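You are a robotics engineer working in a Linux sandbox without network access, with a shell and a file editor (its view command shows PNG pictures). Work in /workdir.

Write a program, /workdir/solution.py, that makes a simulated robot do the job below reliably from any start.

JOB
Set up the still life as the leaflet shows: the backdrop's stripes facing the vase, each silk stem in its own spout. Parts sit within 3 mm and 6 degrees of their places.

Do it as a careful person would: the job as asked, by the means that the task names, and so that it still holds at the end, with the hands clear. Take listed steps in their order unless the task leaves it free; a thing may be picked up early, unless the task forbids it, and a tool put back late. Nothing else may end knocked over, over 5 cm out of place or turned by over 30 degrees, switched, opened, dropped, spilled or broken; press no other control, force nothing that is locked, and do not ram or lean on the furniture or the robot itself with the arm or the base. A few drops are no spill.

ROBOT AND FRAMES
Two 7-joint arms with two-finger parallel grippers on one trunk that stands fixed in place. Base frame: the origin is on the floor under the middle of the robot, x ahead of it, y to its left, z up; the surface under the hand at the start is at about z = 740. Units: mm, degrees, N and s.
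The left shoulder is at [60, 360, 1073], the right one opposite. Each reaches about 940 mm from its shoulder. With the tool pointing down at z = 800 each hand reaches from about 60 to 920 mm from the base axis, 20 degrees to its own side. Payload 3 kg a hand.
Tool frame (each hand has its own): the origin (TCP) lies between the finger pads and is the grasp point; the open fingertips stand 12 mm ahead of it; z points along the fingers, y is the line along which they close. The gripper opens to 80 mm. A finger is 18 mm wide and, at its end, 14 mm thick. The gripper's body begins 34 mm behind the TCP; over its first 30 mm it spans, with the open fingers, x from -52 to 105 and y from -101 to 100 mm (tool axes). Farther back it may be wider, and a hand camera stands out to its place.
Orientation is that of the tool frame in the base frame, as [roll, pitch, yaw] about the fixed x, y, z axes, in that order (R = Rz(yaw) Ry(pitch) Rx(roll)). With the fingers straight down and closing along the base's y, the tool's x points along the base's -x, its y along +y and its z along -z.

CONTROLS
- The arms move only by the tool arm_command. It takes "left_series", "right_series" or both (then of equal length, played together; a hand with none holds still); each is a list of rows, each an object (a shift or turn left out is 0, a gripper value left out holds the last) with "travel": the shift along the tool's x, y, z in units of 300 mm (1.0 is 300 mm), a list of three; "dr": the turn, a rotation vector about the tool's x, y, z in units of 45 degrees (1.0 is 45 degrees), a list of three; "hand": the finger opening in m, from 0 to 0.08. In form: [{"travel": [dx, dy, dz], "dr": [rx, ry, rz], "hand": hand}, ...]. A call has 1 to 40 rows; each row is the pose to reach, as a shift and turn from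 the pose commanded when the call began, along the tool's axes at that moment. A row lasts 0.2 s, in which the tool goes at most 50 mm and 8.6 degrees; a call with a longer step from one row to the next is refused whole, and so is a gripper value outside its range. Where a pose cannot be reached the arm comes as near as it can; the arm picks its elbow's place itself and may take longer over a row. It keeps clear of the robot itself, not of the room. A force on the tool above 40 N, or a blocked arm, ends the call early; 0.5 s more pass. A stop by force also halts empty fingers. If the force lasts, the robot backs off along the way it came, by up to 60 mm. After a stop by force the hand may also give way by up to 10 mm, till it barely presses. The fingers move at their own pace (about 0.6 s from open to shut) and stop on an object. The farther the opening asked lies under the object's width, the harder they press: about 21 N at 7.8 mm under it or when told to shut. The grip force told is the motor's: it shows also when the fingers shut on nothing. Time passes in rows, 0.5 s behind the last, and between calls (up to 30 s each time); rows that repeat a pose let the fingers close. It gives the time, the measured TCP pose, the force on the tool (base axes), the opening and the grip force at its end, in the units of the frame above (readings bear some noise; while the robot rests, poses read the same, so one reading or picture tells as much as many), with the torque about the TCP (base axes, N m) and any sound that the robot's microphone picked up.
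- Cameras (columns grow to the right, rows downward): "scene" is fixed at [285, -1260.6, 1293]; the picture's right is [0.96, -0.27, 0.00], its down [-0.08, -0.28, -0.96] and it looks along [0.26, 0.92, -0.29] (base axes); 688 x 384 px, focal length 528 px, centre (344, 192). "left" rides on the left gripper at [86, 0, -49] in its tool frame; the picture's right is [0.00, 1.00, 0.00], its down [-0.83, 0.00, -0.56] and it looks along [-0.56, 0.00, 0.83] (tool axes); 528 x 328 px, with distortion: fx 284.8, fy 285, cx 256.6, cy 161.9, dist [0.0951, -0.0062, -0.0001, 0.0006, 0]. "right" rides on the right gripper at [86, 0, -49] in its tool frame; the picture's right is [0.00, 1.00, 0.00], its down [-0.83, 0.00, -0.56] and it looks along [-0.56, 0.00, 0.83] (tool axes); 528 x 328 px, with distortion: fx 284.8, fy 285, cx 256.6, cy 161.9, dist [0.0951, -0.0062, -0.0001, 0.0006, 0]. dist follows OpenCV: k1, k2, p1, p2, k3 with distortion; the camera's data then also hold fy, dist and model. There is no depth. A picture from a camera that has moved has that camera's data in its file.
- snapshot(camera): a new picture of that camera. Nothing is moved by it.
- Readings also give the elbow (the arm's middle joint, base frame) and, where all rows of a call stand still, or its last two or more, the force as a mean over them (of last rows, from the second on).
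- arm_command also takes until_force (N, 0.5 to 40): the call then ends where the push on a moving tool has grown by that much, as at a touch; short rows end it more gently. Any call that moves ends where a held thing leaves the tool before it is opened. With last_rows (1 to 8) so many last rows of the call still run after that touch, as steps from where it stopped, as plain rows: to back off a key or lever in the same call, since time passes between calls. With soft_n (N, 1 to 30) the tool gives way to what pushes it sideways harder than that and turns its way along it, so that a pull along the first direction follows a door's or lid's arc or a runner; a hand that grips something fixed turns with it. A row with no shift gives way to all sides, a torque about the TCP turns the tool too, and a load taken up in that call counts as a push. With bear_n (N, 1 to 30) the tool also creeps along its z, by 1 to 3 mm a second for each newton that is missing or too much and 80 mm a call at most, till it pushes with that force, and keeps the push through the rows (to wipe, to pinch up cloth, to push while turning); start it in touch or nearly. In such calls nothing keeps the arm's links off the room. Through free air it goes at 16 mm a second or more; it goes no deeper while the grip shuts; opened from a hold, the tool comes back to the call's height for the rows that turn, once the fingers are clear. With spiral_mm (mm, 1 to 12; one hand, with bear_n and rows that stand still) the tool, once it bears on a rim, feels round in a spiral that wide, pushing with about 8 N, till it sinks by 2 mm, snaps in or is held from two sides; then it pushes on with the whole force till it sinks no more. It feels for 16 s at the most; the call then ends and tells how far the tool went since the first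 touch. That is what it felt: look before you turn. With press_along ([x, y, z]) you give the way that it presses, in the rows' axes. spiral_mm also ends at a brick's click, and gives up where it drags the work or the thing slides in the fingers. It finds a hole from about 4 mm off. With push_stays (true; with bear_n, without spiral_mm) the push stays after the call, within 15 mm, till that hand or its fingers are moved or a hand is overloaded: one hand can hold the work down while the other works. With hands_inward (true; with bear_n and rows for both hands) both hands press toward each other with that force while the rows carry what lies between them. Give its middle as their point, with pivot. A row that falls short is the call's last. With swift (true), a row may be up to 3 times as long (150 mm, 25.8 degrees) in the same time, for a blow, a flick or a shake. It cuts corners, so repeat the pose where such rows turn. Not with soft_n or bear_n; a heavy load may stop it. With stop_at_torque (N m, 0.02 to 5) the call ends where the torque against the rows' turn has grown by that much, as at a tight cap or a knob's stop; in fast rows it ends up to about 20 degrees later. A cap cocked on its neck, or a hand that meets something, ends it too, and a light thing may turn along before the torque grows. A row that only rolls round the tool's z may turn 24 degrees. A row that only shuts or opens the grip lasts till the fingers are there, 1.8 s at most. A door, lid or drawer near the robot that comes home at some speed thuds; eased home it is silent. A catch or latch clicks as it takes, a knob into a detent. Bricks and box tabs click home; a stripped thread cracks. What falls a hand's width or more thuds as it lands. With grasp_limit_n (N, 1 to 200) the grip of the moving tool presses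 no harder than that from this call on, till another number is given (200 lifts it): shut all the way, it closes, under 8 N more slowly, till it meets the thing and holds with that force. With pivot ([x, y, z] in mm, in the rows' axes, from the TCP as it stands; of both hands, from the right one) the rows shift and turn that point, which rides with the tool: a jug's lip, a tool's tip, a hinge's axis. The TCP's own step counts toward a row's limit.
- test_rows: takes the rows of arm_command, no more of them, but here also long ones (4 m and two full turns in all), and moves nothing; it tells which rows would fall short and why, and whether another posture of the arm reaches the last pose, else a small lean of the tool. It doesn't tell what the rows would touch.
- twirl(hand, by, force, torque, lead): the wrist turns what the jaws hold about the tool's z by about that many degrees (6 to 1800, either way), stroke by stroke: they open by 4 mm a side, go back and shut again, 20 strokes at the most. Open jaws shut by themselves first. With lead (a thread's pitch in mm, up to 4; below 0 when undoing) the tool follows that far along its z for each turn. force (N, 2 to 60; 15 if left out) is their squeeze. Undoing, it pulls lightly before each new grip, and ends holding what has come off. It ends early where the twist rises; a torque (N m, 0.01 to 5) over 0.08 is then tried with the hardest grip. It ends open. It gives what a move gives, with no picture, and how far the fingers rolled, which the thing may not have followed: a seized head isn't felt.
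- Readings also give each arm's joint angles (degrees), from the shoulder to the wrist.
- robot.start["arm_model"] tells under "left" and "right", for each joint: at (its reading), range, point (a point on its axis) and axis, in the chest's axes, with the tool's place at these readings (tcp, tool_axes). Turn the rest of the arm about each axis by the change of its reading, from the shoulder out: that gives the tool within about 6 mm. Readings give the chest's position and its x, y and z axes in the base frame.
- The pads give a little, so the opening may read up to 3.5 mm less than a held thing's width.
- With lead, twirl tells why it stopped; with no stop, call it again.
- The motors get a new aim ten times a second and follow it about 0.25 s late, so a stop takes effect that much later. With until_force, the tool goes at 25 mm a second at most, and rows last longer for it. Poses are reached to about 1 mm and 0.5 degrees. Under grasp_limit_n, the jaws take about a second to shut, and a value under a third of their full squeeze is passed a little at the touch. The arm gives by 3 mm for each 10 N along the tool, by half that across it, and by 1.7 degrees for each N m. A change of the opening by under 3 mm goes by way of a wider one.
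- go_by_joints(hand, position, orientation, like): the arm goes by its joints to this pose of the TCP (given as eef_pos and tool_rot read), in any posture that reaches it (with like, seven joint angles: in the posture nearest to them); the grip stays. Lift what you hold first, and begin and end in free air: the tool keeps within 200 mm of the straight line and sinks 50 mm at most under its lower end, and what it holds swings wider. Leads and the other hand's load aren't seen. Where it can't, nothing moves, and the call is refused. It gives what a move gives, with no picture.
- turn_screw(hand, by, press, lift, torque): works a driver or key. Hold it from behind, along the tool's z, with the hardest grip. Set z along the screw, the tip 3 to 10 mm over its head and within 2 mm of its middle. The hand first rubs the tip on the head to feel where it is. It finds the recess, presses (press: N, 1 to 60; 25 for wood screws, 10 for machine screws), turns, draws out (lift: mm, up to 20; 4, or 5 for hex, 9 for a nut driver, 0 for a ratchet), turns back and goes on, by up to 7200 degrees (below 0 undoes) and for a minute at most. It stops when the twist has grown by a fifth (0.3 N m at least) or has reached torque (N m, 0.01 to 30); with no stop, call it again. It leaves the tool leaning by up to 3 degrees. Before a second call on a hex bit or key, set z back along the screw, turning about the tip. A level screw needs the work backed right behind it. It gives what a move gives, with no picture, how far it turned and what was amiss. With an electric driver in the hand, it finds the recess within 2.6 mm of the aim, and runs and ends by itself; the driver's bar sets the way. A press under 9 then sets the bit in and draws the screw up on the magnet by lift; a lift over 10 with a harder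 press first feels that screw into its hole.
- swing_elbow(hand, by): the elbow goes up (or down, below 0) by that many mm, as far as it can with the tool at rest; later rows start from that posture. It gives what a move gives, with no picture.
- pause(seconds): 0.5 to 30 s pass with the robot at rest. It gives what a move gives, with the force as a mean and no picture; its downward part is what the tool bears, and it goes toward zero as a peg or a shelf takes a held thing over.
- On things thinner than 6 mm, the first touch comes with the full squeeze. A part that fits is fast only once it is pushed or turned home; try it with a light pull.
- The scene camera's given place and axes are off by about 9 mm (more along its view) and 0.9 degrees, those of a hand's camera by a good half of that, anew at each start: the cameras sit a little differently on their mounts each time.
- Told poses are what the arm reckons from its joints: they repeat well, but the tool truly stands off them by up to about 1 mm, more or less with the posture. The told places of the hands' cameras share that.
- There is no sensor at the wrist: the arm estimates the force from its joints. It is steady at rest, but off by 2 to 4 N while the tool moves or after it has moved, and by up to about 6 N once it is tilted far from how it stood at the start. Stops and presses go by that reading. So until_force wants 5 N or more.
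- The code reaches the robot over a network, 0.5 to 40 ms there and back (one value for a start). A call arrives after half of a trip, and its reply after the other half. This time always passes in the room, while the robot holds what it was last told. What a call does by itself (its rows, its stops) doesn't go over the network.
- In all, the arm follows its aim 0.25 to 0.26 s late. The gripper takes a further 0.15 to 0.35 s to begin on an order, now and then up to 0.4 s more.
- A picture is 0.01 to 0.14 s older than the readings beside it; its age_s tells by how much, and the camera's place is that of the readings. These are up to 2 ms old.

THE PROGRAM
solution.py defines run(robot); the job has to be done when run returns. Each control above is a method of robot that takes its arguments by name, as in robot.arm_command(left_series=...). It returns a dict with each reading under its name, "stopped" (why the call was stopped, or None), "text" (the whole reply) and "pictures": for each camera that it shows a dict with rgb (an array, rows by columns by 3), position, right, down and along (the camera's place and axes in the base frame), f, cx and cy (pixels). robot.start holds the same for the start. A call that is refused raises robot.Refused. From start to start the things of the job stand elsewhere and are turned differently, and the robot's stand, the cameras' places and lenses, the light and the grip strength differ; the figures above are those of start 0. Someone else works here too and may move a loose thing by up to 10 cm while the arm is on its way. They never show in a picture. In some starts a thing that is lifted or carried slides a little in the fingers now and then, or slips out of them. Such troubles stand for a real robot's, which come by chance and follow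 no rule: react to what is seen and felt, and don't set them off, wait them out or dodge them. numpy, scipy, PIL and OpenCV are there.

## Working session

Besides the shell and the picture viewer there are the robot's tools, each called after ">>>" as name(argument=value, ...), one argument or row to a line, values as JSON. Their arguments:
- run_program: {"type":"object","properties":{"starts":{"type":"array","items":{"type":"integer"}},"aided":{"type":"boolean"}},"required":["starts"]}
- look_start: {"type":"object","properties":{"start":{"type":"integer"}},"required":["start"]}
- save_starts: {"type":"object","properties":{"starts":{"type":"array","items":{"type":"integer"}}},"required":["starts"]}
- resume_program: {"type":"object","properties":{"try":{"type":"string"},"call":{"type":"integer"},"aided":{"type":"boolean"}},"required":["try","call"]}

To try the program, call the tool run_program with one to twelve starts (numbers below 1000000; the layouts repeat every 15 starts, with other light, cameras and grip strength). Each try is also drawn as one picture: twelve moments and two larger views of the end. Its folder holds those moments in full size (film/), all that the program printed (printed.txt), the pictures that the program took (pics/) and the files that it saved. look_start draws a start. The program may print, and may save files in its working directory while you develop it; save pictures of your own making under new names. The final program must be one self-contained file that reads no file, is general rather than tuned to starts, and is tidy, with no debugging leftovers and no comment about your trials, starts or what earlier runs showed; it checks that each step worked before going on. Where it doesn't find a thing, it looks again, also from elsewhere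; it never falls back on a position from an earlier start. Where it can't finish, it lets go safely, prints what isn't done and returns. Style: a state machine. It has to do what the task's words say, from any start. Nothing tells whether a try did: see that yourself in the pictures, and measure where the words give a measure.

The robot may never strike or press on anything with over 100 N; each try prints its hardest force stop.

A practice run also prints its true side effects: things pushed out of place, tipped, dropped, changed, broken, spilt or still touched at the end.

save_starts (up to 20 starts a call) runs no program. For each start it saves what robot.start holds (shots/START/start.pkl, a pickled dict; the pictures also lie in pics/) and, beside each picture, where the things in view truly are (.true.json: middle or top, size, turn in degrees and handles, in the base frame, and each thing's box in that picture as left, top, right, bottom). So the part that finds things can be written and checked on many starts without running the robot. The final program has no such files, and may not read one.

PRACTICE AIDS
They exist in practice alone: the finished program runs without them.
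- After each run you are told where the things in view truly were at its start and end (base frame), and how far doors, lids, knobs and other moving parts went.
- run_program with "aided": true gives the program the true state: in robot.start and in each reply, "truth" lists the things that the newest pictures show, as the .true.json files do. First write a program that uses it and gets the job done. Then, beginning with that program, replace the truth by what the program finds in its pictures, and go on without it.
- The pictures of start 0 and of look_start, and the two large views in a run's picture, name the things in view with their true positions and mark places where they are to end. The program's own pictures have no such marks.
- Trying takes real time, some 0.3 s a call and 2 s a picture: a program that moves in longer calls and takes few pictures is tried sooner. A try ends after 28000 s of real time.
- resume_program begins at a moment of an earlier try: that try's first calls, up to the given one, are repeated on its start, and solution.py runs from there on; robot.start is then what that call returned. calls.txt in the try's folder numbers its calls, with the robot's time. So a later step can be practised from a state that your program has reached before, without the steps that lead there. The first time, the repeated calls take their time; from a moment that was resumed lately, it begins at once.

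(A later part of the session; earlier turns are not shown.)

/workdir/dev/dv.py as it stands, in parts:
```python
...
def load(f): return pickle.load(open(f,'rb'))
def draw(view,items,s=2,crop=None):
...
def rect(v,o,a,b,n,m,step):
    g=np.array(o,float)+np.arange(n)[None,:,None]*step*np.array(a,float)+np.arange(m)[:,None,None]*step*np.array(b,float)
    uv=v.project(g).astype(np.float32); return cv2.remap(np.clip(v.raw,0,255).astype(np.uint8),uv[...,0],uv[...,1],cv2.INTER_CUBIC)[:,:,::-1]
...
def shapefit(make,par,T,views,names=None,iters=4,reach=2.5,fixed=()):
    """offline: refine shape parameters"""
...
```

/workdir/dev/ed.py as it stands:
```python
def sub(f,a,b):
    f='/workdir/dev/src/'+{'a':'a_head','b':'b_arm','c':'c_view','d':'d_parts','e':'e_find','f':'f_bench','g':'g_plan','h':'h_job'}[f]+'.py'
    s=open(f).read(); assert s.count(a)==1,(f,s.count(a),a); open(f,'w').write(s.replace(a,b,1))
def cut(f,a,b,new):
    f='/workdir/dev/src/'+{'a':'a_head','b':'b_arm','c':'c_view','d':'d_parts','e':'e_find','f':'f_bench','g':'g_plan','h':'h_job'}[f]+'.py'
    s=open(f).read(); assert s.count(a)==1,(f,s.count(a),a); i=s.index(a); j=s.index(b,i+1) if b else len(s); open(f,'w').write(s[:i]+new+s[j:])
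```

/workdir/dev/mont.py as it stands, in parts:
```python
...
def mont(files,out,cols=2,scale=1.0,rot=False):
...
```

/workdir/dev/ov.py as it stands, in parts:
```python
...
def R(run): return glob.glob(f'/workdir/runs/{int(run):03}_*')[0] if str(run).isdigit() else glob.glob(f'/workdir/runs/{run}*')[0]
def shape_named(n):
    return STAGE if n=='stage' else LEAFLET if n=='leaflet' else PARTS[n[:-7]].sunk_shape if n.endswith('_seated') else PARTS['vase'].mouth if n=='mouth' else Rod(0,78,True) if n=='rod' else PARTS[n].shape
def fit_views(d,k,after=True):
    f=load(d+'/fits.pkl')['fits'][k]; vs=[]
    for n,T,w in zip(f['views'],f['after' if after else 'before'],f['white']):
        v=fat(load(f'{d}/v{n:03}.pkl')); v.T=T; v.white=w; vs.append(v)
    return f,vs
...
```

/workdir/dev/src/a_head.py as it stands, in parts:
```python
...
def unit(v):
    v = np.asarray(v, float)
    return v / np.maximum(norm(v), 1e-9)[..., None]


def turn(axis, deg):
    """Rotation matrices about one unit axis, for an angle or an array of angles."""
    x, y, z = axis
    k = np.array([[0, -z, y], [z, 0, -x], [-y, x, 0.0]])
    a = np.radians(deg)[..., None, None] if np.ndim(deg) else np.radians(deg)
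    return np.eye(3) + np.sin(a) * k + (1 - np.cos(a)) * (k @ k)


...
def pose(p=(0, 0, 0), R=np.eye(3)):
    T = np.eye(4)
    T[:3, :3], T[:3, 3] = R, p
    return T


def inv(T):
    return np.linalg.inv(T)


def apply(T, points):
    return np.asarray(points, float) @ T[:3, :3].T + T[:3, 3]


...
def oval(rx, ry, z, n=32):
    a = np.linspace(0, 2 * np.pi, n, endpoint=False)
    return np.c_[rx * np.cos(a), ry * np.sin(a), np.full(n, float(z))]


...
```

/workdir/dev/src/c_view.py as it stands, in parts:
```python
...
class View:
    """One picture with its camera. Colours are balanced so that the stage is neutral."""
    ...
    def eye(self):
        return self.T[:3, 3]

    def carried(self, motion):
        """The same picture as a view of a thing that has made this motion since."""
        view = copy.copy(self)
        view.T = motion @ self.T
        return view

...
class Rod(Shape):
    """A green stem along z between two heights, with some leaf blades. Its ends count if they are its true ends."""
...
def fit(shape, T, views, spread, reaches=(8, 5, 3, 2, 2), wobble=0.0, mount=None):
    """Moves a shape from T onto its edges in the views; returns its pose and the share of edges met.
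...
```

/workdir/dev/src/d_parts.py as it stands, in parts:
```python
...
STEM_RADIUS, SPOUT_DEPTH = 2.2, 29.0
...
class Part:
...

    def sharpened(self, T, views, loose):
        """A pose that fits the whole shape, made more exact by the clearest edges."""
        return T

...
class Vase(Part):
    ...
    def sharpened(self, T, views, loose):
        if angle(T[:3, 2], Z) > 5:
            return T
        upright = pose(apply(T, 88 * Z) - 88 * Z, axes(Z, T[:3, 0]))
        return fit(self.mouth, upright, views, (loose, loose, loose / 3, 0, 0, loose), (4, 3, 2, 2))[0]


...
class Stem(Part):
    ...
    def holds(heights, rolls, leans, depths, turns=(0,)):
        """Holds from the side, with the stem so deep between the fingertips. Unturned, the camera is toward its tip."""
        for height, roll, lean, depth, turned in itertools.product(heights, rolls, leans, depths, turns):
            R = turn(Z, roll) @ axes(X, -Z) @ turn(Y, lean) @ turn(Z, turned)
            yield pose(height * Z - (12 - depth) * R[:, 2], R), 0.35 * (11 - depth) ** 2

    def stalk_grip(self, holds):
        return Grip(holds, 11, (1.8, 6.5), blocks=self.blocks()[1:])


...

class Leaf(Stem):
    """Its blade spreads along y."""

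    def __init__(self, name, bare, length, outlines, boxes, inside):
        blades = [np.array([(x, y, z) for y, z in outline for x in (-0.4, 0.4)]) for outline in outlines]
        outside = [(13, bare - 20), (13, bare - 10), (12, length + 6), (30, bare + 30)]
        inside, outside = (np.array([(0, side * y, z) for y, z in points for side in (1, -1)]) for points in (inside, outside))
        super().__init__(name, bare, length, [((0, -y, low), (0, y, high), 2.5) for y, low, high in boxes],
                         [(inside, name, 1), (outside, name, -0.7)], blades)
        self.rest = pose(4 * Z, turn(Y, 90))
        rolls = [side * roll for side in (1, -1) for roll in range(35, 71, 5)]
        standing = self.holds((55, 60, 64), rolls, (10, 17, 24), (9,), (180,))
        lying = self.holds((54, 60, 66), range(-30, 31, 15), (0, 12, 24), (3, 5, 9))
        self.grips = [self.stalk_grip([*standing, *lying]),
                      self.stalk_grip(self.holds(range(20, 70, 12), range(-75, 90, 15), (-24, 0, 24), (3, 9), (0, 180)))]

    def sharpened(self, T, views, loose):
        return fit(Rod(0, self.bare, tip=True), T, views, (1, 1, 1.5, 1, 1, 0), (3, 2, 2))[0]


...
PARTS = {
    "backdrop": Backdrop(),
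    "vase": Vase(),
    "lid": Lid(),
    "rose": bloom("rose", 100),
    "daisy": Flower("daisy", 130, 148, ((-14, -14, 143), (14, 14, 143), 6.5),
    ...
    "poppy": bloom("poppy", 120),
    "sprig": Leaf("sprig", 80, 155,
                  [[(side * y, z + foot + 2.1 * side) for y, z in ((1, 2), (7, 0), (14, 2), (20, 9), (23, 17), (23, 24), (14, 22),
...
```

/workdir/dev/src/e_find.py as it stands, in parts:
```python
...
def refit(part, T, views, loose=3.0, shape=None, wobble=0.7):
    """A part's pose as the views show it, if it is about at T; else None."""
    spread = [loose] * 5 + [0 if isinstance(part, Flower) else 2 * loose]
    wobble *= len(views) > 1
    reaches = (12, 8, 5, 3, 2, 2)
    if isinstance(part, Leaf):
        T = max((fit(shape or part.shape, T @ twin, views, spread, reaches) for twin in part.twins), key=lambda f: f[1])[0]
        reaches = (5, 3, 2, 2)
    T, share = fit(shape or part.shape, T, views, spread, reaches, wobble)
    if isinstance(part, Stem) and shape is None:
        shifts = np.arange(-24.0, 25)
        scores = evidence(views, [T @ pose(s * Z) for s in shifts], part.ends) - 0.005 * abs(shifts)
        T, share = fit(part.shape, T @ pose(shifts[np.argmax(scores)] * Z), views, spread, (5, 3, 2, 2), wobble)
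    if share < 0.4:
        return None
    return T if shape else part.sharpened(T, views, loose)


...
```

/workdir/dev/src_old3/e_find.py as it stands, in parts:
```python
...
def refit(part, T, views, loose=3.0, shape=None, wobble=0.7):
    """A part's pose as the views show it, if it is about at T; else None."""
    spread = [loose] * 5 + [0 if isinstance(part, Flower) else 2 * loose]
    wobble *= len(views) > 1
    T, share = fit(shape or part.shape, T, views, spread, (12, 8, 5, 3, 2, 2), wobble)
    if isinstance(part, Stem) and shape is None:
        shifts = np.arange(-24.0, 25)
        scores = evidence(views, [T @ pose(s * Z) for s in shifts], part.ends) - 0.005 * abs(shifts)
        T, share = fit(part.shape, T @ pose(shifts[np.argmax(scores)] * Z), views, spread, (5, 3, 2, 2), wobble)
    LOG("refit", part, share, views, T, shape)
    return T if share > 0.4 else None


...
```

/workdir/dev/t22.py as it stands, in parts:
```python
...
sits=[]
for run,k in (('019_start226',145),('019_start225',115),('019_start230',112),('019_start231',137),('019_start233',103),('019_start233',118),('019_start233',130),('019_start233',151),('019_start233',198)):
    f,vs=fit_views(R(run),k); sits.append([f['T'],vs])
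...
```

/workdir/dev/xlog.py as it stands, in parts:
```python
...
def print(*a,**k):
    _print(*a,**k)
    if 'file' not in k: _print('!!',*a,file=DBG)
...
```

View /tmp/o.png

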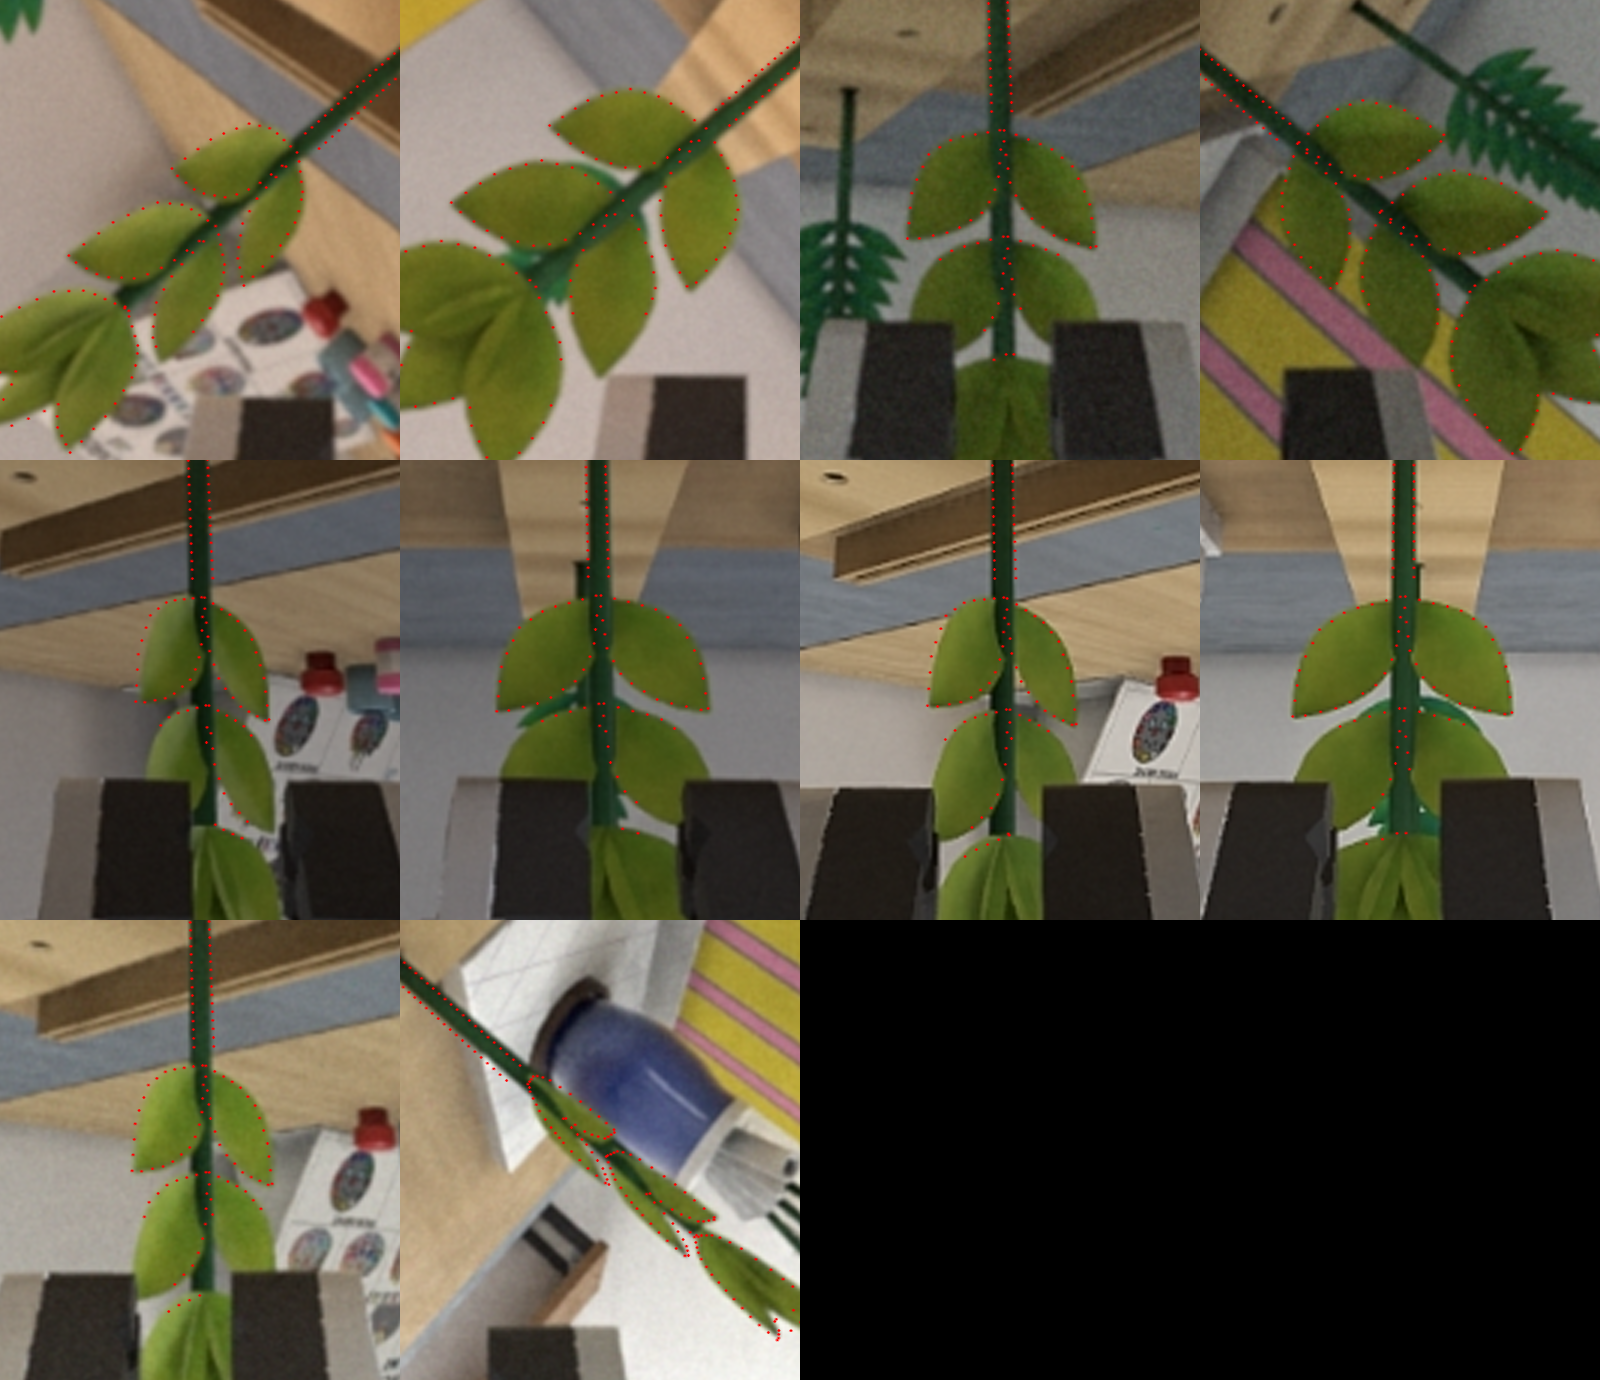

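```bash
cd /workdir/dev; cat > t23.py <<'E'
from ov import *
import collections
S=collections.defaultdict(list)
for run in sorted(glob.glob('/workdir/runs/%s_*'%sys.argv[1])):
    F=load(run+'/fits.pkl')['fits']
    for k,f in enumerate(F):
        if f['state'] in('inspect_part','fetch','align','check','lay_down','review'): S[f['name'],f['state']].append((f['share'],run[-3:],k))
for key in sorted(S):
    v=sorted(S[key]); print(key,len(v),'med %.2f'%np.median([x[0] for x in v]),' '.join('%.2f(%s#%d)'%x for x in v[:3]))
E
python3 t23.py 019
```

```text
('backdrop', 'align') 53 med 0.69 0.62(229#34) 0.62(226#48) 0.63(226#54)
('backdrop', 'check') 24 med 0.69 0.62(233#37) 0.63(231#46) 0.63(231#62)
('backdrop', 'fetch') 24 med 0.70 0.66(235#26) 0.67(232#50) 0.67(231#48)
('backdrop', 'inspect_part') 24 med 0.69 0.64(235#25) 0.66(226#25) 0.66(229#39)
('daisy', 'align') 58 med 0.64 0.47(229#94) 0.48(231#105) 0.49(238#77)
('daisy', 'fetch') 22 med 0.90 0.82(225#82) 0.83(225#83) 0.85(233#76)
('daisy', 'inspect_part') 22 med 0.96 0.87(230#83) 0.89(230#84) 0.91(225#80)
('daisy', 'lay_down') 2 med 0.98 0.97(226#96) 0.99(226#97)
('daisy_seated', 'check') 10 med 0.80 0.67(232#107) 0.74(235#107) 0.76(238#82)
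('fern', 'align') 32 med 0.71 0.61(230#154) 0.61(230#155) 0.62(230#157)
('fern_seated', 'check') 9 med 0.61 0.51(230#160) 0.51(230#161) 0.57(230#162)
('fern_seated', 'fetch') 9 med 0.50 0.48(230#138) 0.48(230#139) 0.48(231#177)
('fern_seated', 'inspect_part') 9 med 0.52 0.48(230#137) 0.48(230#135) 0.48(230#136)
('lid', 'align') 137 med 0.74 0.51(235#73) 0.57(235#75) 0.59(231#79)
('lid', 'check') 51 med 0.71 0.54(230#131) 0.58(238#81) 0.60(233#192)
('lid', 'fetch') 11 med 0.95 0.74(233#26) 0.90(235#71) 0.93(231#77)
('lid', 'inspect_part') 13 med 0.96 0.05(236#62) 0.06(238#46) 0.76(233#25)
('lid', 'lay_down') 1 med 0.94 0.94(233#27)
('mouth', 'align') 26 med 1.00 0.65(238#42) 0.77(239#418) 0.79(235#66)
('mouth', 'check') 10 med 0.86 0.75(238#45) 0.82(230#62) 0.85(231#75)
('mouth', 'fetch') 14 med 0.96 0.70(225#42) 0.80(239#204) 0.88(230#50)
('mouth', 'inspect_part') 14 med 0.99 0.88(239#202) 0.91(225#48) 0.94(230#48)
('mouth', 'lay_down') 1 med 0.94 0.94(239#206)
('poppy', 'align') 48 med 0.79 0.52(238#88) 0.52(238#89) 0.52(238#91)
('poppy', 'fetch') 34 med 0.96 0.90(236#36) 0.91(225#27) 0.91(231#122)
('poppy', 'inspect_part') 34 med 0.99 0.92(226#66) 0.92(226#65) 0.94(232#38)
('poppy', 'lay_down') 12 med 1.00 0.10(236#37) 0.10(236#38) 0.98(226#69)
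('poppy_seated', 'check') 10 med 0.87 0.57(238#94) 0.80(232#122) 0.82(226#142)
('rod', 'align') 37 med 0.70 0.53(235#137) 0.54(231#149) 0.54(231#155)
('rod', 'fetch') 55 med 0.82 0.63(229#244) 0.66(232#234) 0.66(235#181)
('rod', 'inspect_part') 55 med 0.80 0.58(235#176) 0.60(225#216) 0.61(229#239)
('rose', 'align') 54 med 0.65 0.47(230#76) 0.51(230#79) 0.51(230#80)
('rose', 'fetch') 26 med 0.95 0.82(225#70) 0.82(225#71) 0.90(231#35)
('rose', 'inspect_part') 26 med 0.96 0.83(225#68) 0.83(225#69) 0.89(235#78)
('rose', 'lay_down') 6 med 0.97 0.96(231#37) 0.96(239#211) 0.96(239#212)
('rose_seated', 'check') 10 med 0.81 0.68(238#70) 0.72(225#79) 0.79(230#82)
('sprig', 'align') 116 med 0.52 0.40(238#111) 0.40(231#145) 0.41(231#151)
('sprig', 'fetch') 220 med 0.60 0.41(232#221) 0.41(232#231) 0.43(235#178)
('sprig', 'inspect_part') 224 med 0.60 0.32(232#166) 0.35(235#215) 0.35(235#213)
('sprig_seated', 'check') 24 med 0.45 0.36(229#133) 0.39(231#170) 0.40(236#166)
('sprig_seated', 'fetch') 36 med 0.40 0.30(233#116) 0.32(233#149) 0.32(238#98)
('sprig_seated', 'inspect_part') 96 med 0.38 0.30(226#191) 0.33(226#168) 0.34(226#145)
('sprig_seated', 'lay_down') 3 med 0.43 0.35(233#125) 0.43(233#126) 0.44(233#127)
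('stage', 'align') 99 med 0.72 0.38(226#88) 0.39(238#53) 0.40(235#72)
('stage', 'check') 46 med 0.64 0.37(238#57) 0.38(226#90) 0.40(238#43)
('vase', 'align') 26 med 0.62 0.51(238#41) 0.53(225#55) 0.54(228#63)
('vase', 'check') 12 med 0.61 0.13(228#66) 0.13(239#420) 0.54(235#68)
('vase', 'fetch') 14 med 0.82 0.56(225#41) 0.71(230#49) 0.74(239#203)
('vase', 'inspect_part') 14 med 0.83 0.73(230#47) 0.77(236#49) 0.78(239#201)
('vase', 'lay_down') 1 med 0.86 0.86(239#205)
```

```bash
cd /workdir/dev; cat > t21.py <<'E'
from ov import *
ims=[]
for run,ks in (('019_start230',(138,160)),('019_start231',(177,)),('019_start233',())):
  F=load(R(run)+'/fits.pkl')['fits']
  ks=ks or [[k for k,f in enumerate(F) if f['name']=='fern_seated'][-1]]
  for k in ks:
    f,vs=fit_views(R(run),k)
    for v in vs:
      T=f['T']
      if abs(unit(v.eye-apply(T,110*Z))@T[:3,0])<.5: continue
      im=rect(v,apply(T,(0,-35,170)),T[:3,1],-T[:3,2],350,500,.2); im=np.ascontiguousarray(im)
      for p in PARTS['fern'].shape.pieces:
        q=np.c_[(p[::2,1]+35)/.2,(170-p[::2,2])/.2].astype(np.int32)
        cv2.polylines(im,[cv2.convexHull(q)],True,(0,0,255),1,cv2.LINE_AA)
      cv2.putText(im,f'{run[-3:]} v{v.n}',(4,14),0,.5,(0,255,255),1); ims.append(im)
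mont(ims[:8],'/tmp/o.png',4)
E
python3 t21.py
```

```text
(no output)
```

View /tmp/o.png

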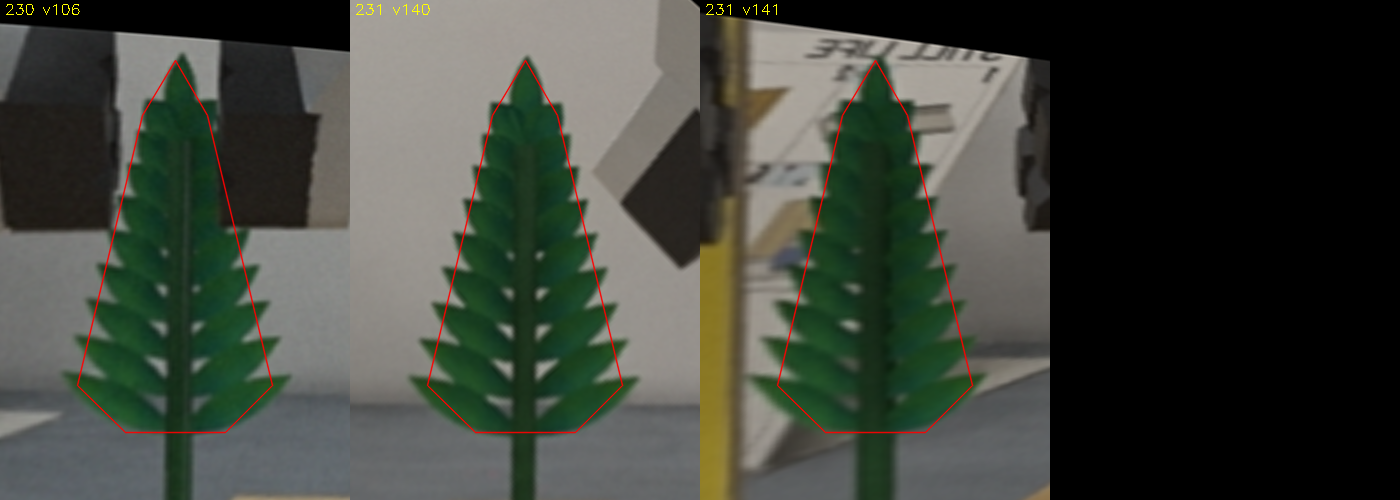

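```bash
cd /workdir/dev; cat > t24.py <<'E'
from ov import *
def leaflet(foot,tip,width):
    foot,tip=np.array([0,0,foot]),np.array([0,*tip]); side=width*unit(np.cross(X,tip-foot))
    return np.array([foot+t*(tip-foot)+w*e for t,w in ((0,0),(.12,.3),(.3,.8),(.5,1),(.75,.72),(1,0)) for e in (side,-side,.22*width*X,-.22*width*X)])
def make(p):
    f0,f1,y0,y1,z0,z1,w0,w1,tb,tt,tw,cy=p; pcs=[]
    for t in np.linspace(0,1,9):
        for s in (1,-1): pcs.append(leaflet(f0+(f1-f0)*t,(s*(y0+(y1-y0)*t-cy*t*(1-t)),z0+(z1-z0)*t),w0+(w1-w0)*t))
    pcs.append(leaflet(tb,(0,tt),tw)); pcs.append(np.r_[oval(2.2,2.2,80,8),oval(2.2,2.2,145,8)]); 
    return Rod(31,80,False,False,pcs)
par=np.array([83,141,23.3,7.3,95,150,3.6,3,141,158.5,3.5,3])
sits=[]
for run in ('019_start230','019_start231','019_start233'):
    F=load(R(run)+'/fits.pkl')['fits']
    for st in ('fetch','check'):
        k=[k for k,f in enumerate(F) if f['name']=='fern_seated' and f['state']==st][-1]
        f,vs=fit_views(R(run),k); sits.append([f['T'],vs])
for it in range(4):
    for s in sits:
        s[0],sh=fit(make(par),s[0],s[1],(3,3,1,3,3,6),(5,3,2,2),wobble=.7); print('%.2f'%sh,end=' ')
    vs=[v.carried(inv(T)) for T,V in sits for v in V]
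    par=shapefit(make,par,np.eye(4),vs,iters=2,reach=2); print(par)
ims=[]
for T,V in sits[:4]:
    for v in V[:2]: ims.append(draw(v,[(make(par),T)],3,(400,460)))
mont(ims,'/tmp/o.png',4)
for T,V in sits: print(T[:3,3],T[:3,2],T[:3,1])
E
time python3 t24.py
```

```text
0.56 0.58 0.58 0.63 0.59 0.58 [ 82.55 141.23  24.49   7.11  95.43 149.99   3.27   3.48 141.07 158.88   3.16   6.05]
0.56 0.59 0.62 0.64 0.60 0.62 [ 82.46 141.07  24.77   7.09  95.44 150.17   3.25   3.52 141.11 159.01   3.02   7.27]
0.58 0.58 0.62 0.64 0.61 0.63 [ 82.41 141.09  24.79   7.1   95.38 150.25   3.25   3.5  141.57 158.97   3.02   7.62]
0.60 0.60 0.62 0.64 0.62 0.62 [ 82.37 141.18  24.7    7.12  95.27 150.3    3.24   3.52 141.59 158.68   3.15   7.76]
[714.16 151.34 754.65] [-0.   -0.01  1.  ] [0.02 1.   0.01]
[682.02 -49.82 867.16] [-0.02  0.64  0.77] [-0.05  0.76 -0.64]
[613.99 301.51 755.05] [ 0.   -0.01  1.  ] [-0.05  1.    0.01]
[582.25 102.71 867.16] [-0.06  0.65  0.76] [-0.11  0.75 -0.65]
[664.42 101.44 755.41] [-0.   -0.02  1.  ] [-0.    1.    0.02]
[ 632.59 -100.17  867.15] [-0.03  0.64  0.77] [-0.05  0.76 -0.64]
real	0m10.053s
user	0m10.201s
sys	0m0.060s
```

View /tmp/o.png

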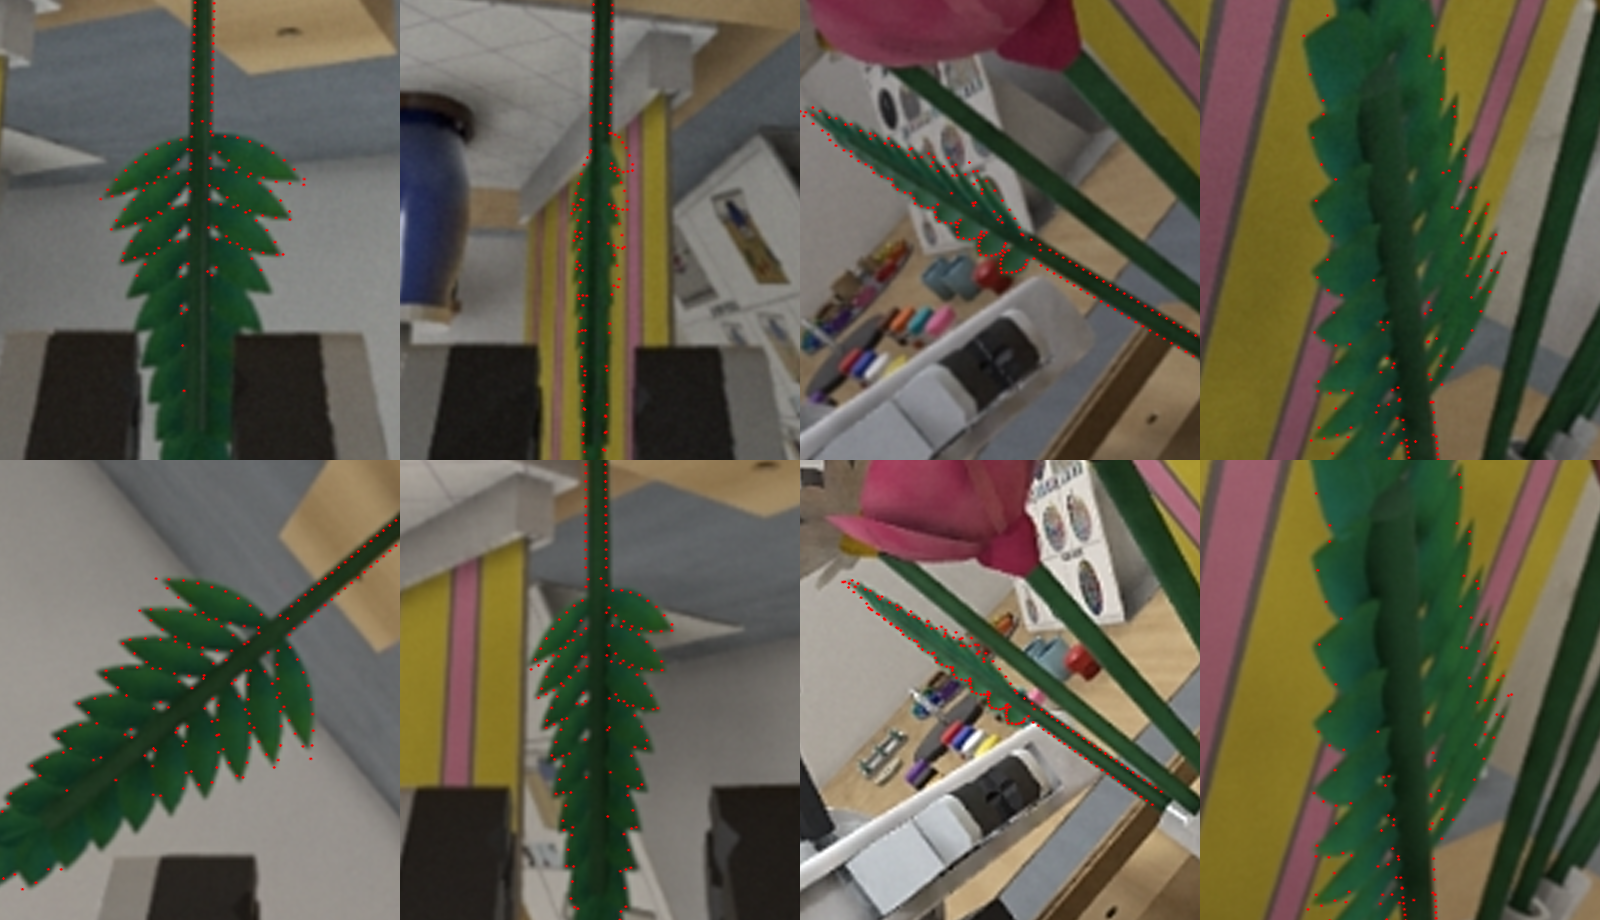

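```bash
cd /workdir/dev; python3 - <<'E'
from ed import *
cut('d','class Leaf(Stem):','    def sharpened(self, T, views, loose):\n        return fit(Rod','''def leaflet(foot, across, tip, width):
    """A lens from a height on the stem to a point beside it."""
    foot, tip = foot * Z, across * Y + tip * Z
    side = unit(np.cross(X, tip - foot))
    profile = ((0, 0), (0.12, 0.3), (0.3, 0.8), (0.5, 1), (0.75, 0.72), (1, 0))
    return np.array([foot + t * (tip - foot) + w * width * way for t, w in profile for way in (side, -side, 0.22 * X, -0.22 * X)])


class Leaf(Stem):
    """Its leaflets spread along y, in pairs and with one at the top."""

    def __init__(self, name, bare, pairs, top, boxes, inside):
        blades = [leaflet(foot, side * across, tip, width) for foot, across, tip, width in pairs for side in (1, -1)]
        blades += [leaflet(*top), np.r_[oval(STEM_RADIUS, STEM_RADIUS, bare - 1, 8), oval(STEM_RADIUS, STEM_RADIUS, top[0], 8)]]
        length = top[2]
        outside = [(13, bare - 20), (13, bare - 10), (12, length + 6), (30, bare + 30)]
        inside, outside = (np.array([(0, side * y, z) for y, z in points for side in (1, -1)]) for points in (inside, outside))
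        super().__init__(name, bare, length, [((0, -y, low), (0, y, high), 2.5) for y, low, high in boxes],
                         [(inside, name, 1), (outside, name, -0.7)], blades)
        self.rest = pose(4 * Z, turn(Y, 90))
        rolls = [side * roll for side in (1, -1) for roll in range(35, 71, 5)]
        standing = self.holds((55, 60, 64), rolls, (10, 17, 24), (9,), (180,))
        lying = self.holds((54, 60, 66), range(-30, 31, 15), (0, 12, 24), (3, 5, 9))
        self.grips = [self.stalk_grip([*standing, *lying]),
                      self.stalk_grip(self.holds(range(20, 70, 12), range(-75, 90, 15), (-24, 0, 24), (3, 9), (0, 180)))]

''')
cut('d','    "sprig": Leaf("sprig"','}\nSTEMS','''    "sprig": Leaf("sprig", 80, [(foot, 21.5, foot + 24.4, 8.3) for foot in (79.5, 102.2, 124.9)], (123.6, 0, 155.2, 8),
                  [(21, 83, 152)], [(12, 92), (12, 115), (12, 138), (3, 145)]),
    "fern": Leaf("fern", 82, [(81.6 + 58.8 * t, 24.7 - 25.3 * t + 7.7 * t * t, 94.5 + 55 * t, 3.3) for t in np.linspace(0, 1, 9)],
                 (140.8, 0, 158, 3.1), [(20, 86, 108), (12, 108, 132), (5, 132, 155)],
                 [(7, 87), (13, 90), (9, 102), (7, 118), (3, 138)]),
''')
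cut('e','    reaches = (12, 8, 5, 3, 2, 2)\n    if isinstance(part, Leaf)','    if isinstance(part, Stem) and shape is None','''    T, share = fit(shape or part.shape, T, views, spread, (12, 8, 5, 3, 2, 2), wobble)
''')
E
cat > t25.py <<'E'
from ov import *
import collections
res=collections.defaultdict(list)
_ch=View.channel
def ch(self,name):
    if name=='gr' and name not in self.channels:
        r,g,b=cv2.GaussianBlur(self.raw/self.white,(0,0),.6).transpose(2,0,1); self.channels[name]=(g-r+.3*(g-b))/(r+g+b+30)
    if name=='mn' and name not in self.channels:
        r,g,b=cv2.GaussianBlur(self.raw/self.white,(0,0),.6).transpose(2,0,1); self.channels[name]=np.minimum(g-r+.25*(g-b),2*(g-b))/(r+g+b+30)
    return _ch(self,name)
View.channel=ch
for run in ('225','230','231','233','236','226'):
    F=load(R('019_start'+run)+'/fits.pkl')['fits']; done=set()
    for k,f in enumerate(F):
        key=f['name'],f['state']
        if f['name'][:4] in('fern','spri') and key not in done and f['state'] in('fetch','align','check','inspect_part') and (f['name'].endswith('seated') or f['state']=='align'):
            done.add(key); out=''
            for col in ('lime','green','gr','mn'):
                f,vs=fit_views(R('019_start'+run),k,False); s=shape_named(f['name']); s.colour=col
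                T,sh=fit(s,f['T0'],vs,(3,3,3,3,3,6),(12,8,5,3,2,2),wobble=0 if f['state'] in('align','check') else .7)
                res[f['name'][:4],col].append(sh); y=T[:3,1]*np.sign(T[1,1])
                out+=f' | {sh:.2f} z{T[2,3]-768:6.1f} roll{np.degrees(y[0]):5.1f}'
            print(run,key[0][:5],key[1][:5],out)
for k,v in res.items(): print(k,np.mean(v).round(3),np.min(v).round(2))
E
time python3 t25.py
```

```text
225 sprig inspe  | 0.71 z -12.1 roll  0.4 | 0.66 z -12.1 roll  1.2 | 0.70 z -12.1 roll  0.6 | 0.72 z -12.1 roll  0.6
225 sprig fetch  | 0.62 z -12.3 roll -0.7 | 0.59 z -12.3 roll -1.1 | 0.61 z -12.3 roll -0.8 | 0.60 z -12.3 roll -0.9
225 sprig align  | 0.67 z 145.4 roll -0.3 | 0.69 z 145.4 roll -0.6 | 0.69 z 145.4 roll -0.3 | 0.69 z 145.4 roll -0.3
225 sprig check  | 0.57 z  99.5 roll  9.4 | 0.56 z  99.5 roll  8.1 | 0.55 z  99.6 roll  9.2 | 0.55 z  99.6 roll  9.2
230 sprig inspe  | 0.63 z -11.7 roll -2.3 | 0.58 z -11.5 roll -0.2 | 0.60 z -11.6 roll -0.4 | 0.61 z -11.6 roll -0.5
230 sprig fetch  | 0.55 z -12.0 roll -1.6 | 0.52 z -11.8 roll -2.3 | 0.56 z -12.0 roll -1.6 | 0.54 z -11.9 roll -2.2
230 sprig align  | 0.51 z 146.7 roll -6.8 | 0.57 z 146.8 roll -6.6 | 0.53 z 146.7 roll -6.7 | 0.54 z 146.7 roll -6.7
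230 sprig check  | 0.57 z 100.2 roll  1.3 | 0.57 z 100.2 roll  1.6 | 0.57 z 100.2 roll  1.5 | 0.57 z 100.2 roll  1.5
230 fern_ inspe  | 0.53 z -11.9 roll  3.7 | 0.53 z -11.6 roll  1.4 | 0.55 z -12.0 roll  2.1 | 0.57 z -11.8 roll  2.2
230 fern_ fetch  | 0.57 z -12.1 roll  1.5 | 0.57 z -12.0 roll  1.3 | 0.57 z -12.1 roll  1.4 | 0.57 z -12.1 roll  1.4
230 fern align  | 0.58 z 146.5 roll -2.2 | 0.56 z 146.5 roll -2.8 | 0.58 z 146.5 roll -2.2 | 0.56 z 146.5 roll -2.3
230 fern_ check  | 0.57 z  99.6 roll -1.6 | 0.57 z  99.7 roll -1.9 | 0.52 z  99.4 roll -0.8 | 0.46 z  99.7 roll  0.3
231 sprig inspe  | 0.65 z -11.0 roll  0.1 | 0.62 z -11.3 roll  1.1 | 0.68 z -11.1 roll  0.6 | 0.67 z -11.2 roll  1.1
231 sprig fetch  | 0.61 z -10.9 roll -1.5 | 0.59 z -10.9 roll -1.8 | 0.62 z -10.9 roll -1.5 | 0.61 z -10.9 roll -1.8
231 sprig align  | 0.58 z 147.0 roll -9.6 | 0.57 z 147.4 roll -9.5 | 0.58 z 147.1 roll -9.6 | 0.59 z 147.1 roll -9.5
231 sprig check  | 0.58 z  98.7 roll  1.3 | 0.53 z  98.8 roll -1.4 | 0.59 z  98.7 roll  1.3 | 0.58 z  98.8 roll  0.9
231 fern_ inspe  | 0.65 z -11.9 roll -0.7 | 0.65 z -11.9 roll -0.5 | 0.64 z -12.0 roll -0.9 | 0.63 z -12.0 roll -0.9
231 fern_ fetch  | 0.62 z -11.8 roll  0.3 | 0.62 z -11.8 roll  0.5 | 0.61 z -11.9 roll  0.2 | 0.61 z -11.9 roll  0.3
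231 fern align  | 0.68 z 147.4 roll -0.4 | 0.68 z 147.5 roll -1.2 | 0.68 z 147.4 roll -0.4 | 0.67 z 147.4 roll -0.3
231 fern_ check  | 0.43 z 103.7 roll -3.8 | 0.50 z 104.2 roll -7.7 | 0.48 z 103.9 roll -7.9 | 0.48 z 103.8 roll -7.8
233 sprig inspe  | 0.68 z -11.7 roll  0.5 | 0.63 z -11.7 roll  0.5 | 0.64 z -11.7 roll  0.6 | 0.64 z -11.7 roll  0.6
233 sprig fetch  | 0.49 z -11.9 roll -1.0 | 0.47 z -12.0 roll -1.3 | 0.49 z -11.9 roll -1.1 | 0.48 z -11.9 roll -1.1
233 sprig align  | 0.50 z 147.2 roll  2.3 | 0.48 z 147.3 roll  2.2 | 0.49 z 147.3 roll  2.4 | 0.50 z 147.2 roll  2.5
233 sprig check  | 0.58 z  99.6 roll  1.4 | 0.57 z  99.7 roll  1.5 | 0.58 z  99.6 roll  1.4 | 0.58 z  99.6 roll  1.4
233 fern_ inspe  | 0.68 z -11.5 roll -1.2 | 0.67 z -11.6 roll -1.2 | 0.66 z -11.6 roll -1.0 | 0.65 z -11.5 roll -1.3
233 fern_ fetch  | 0.61 z -11.8 roll -0.5 | 0.60 z -11.7 roll  0.1 | 0.60 z -11.8 roll -0.4 | 0.60 z -11.7 roll -1.7
233 fern align  | 0.66 z 147.9 roll  2.6 | 0.65 z 147.9 roll  0.8 | 0.64 z 147.9 roll  2.7 | 0.64 z 147.9 roll  2.9
233 fern_ check  | 0.40 z 100.5 roll  0.1 | 0.54 z 100.2 roll -2.3 | 0.46 z 100.1 roll  0.4 | 0.44 z  99.9 roll  0.2
236 sprig inspe  | 0.58 z -11.9 roll -0.8 | 0.55 z -11.9 roll  0.1 | 0.58 z -11.9 roll -1.0 | 0.58 z -11.9 roll -0.9
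236 sprig fetch  | 0.52 z -11.9 roll -0.7 | 0.49 z -11.8 roll -0.5 | 0.52 z -11.9 roll -0.7 | 0.51 z -11.9 roll -0.8
236 sprig align  | 0.74 z 146.9 roll -3.0 | 0.77 z 147.0 roll -2.9 | 0.76 z 147.0 roll -2.9 | 0.76 z 147.0 roll -2.9
236 sprig check  | 0.65 z  99.1 roll  7.5 | 0.62 z  99.4 roll  7.7 | 0.65 z  99.2 roll  7.6 | 0.64 z  99.2 roll  7.6
226 sprig inspe  | 0.63 z -12.1 roll  0.4 | 0.55 z -12.0 roll  0.7 | 0.65 z -12.1 roll  0.4 | 0.65 z -12.1 roll  0.5
('spri', 'lime') 0.601 0.49
('spri', 'green') 0.578 0.47
('spri', 'gr') 0.602 0.49
('spri', 'mn') 0.6 0.48
('fern', 'lime') 0.582 0.4
('fern', 'green') 0.596 0.5
('fern', 'gr') 0.583 0.46
('fern', 'mn') 0.573 0.44
real	0m8.445s
user	0m8.536s
sys	0m0.096s
```

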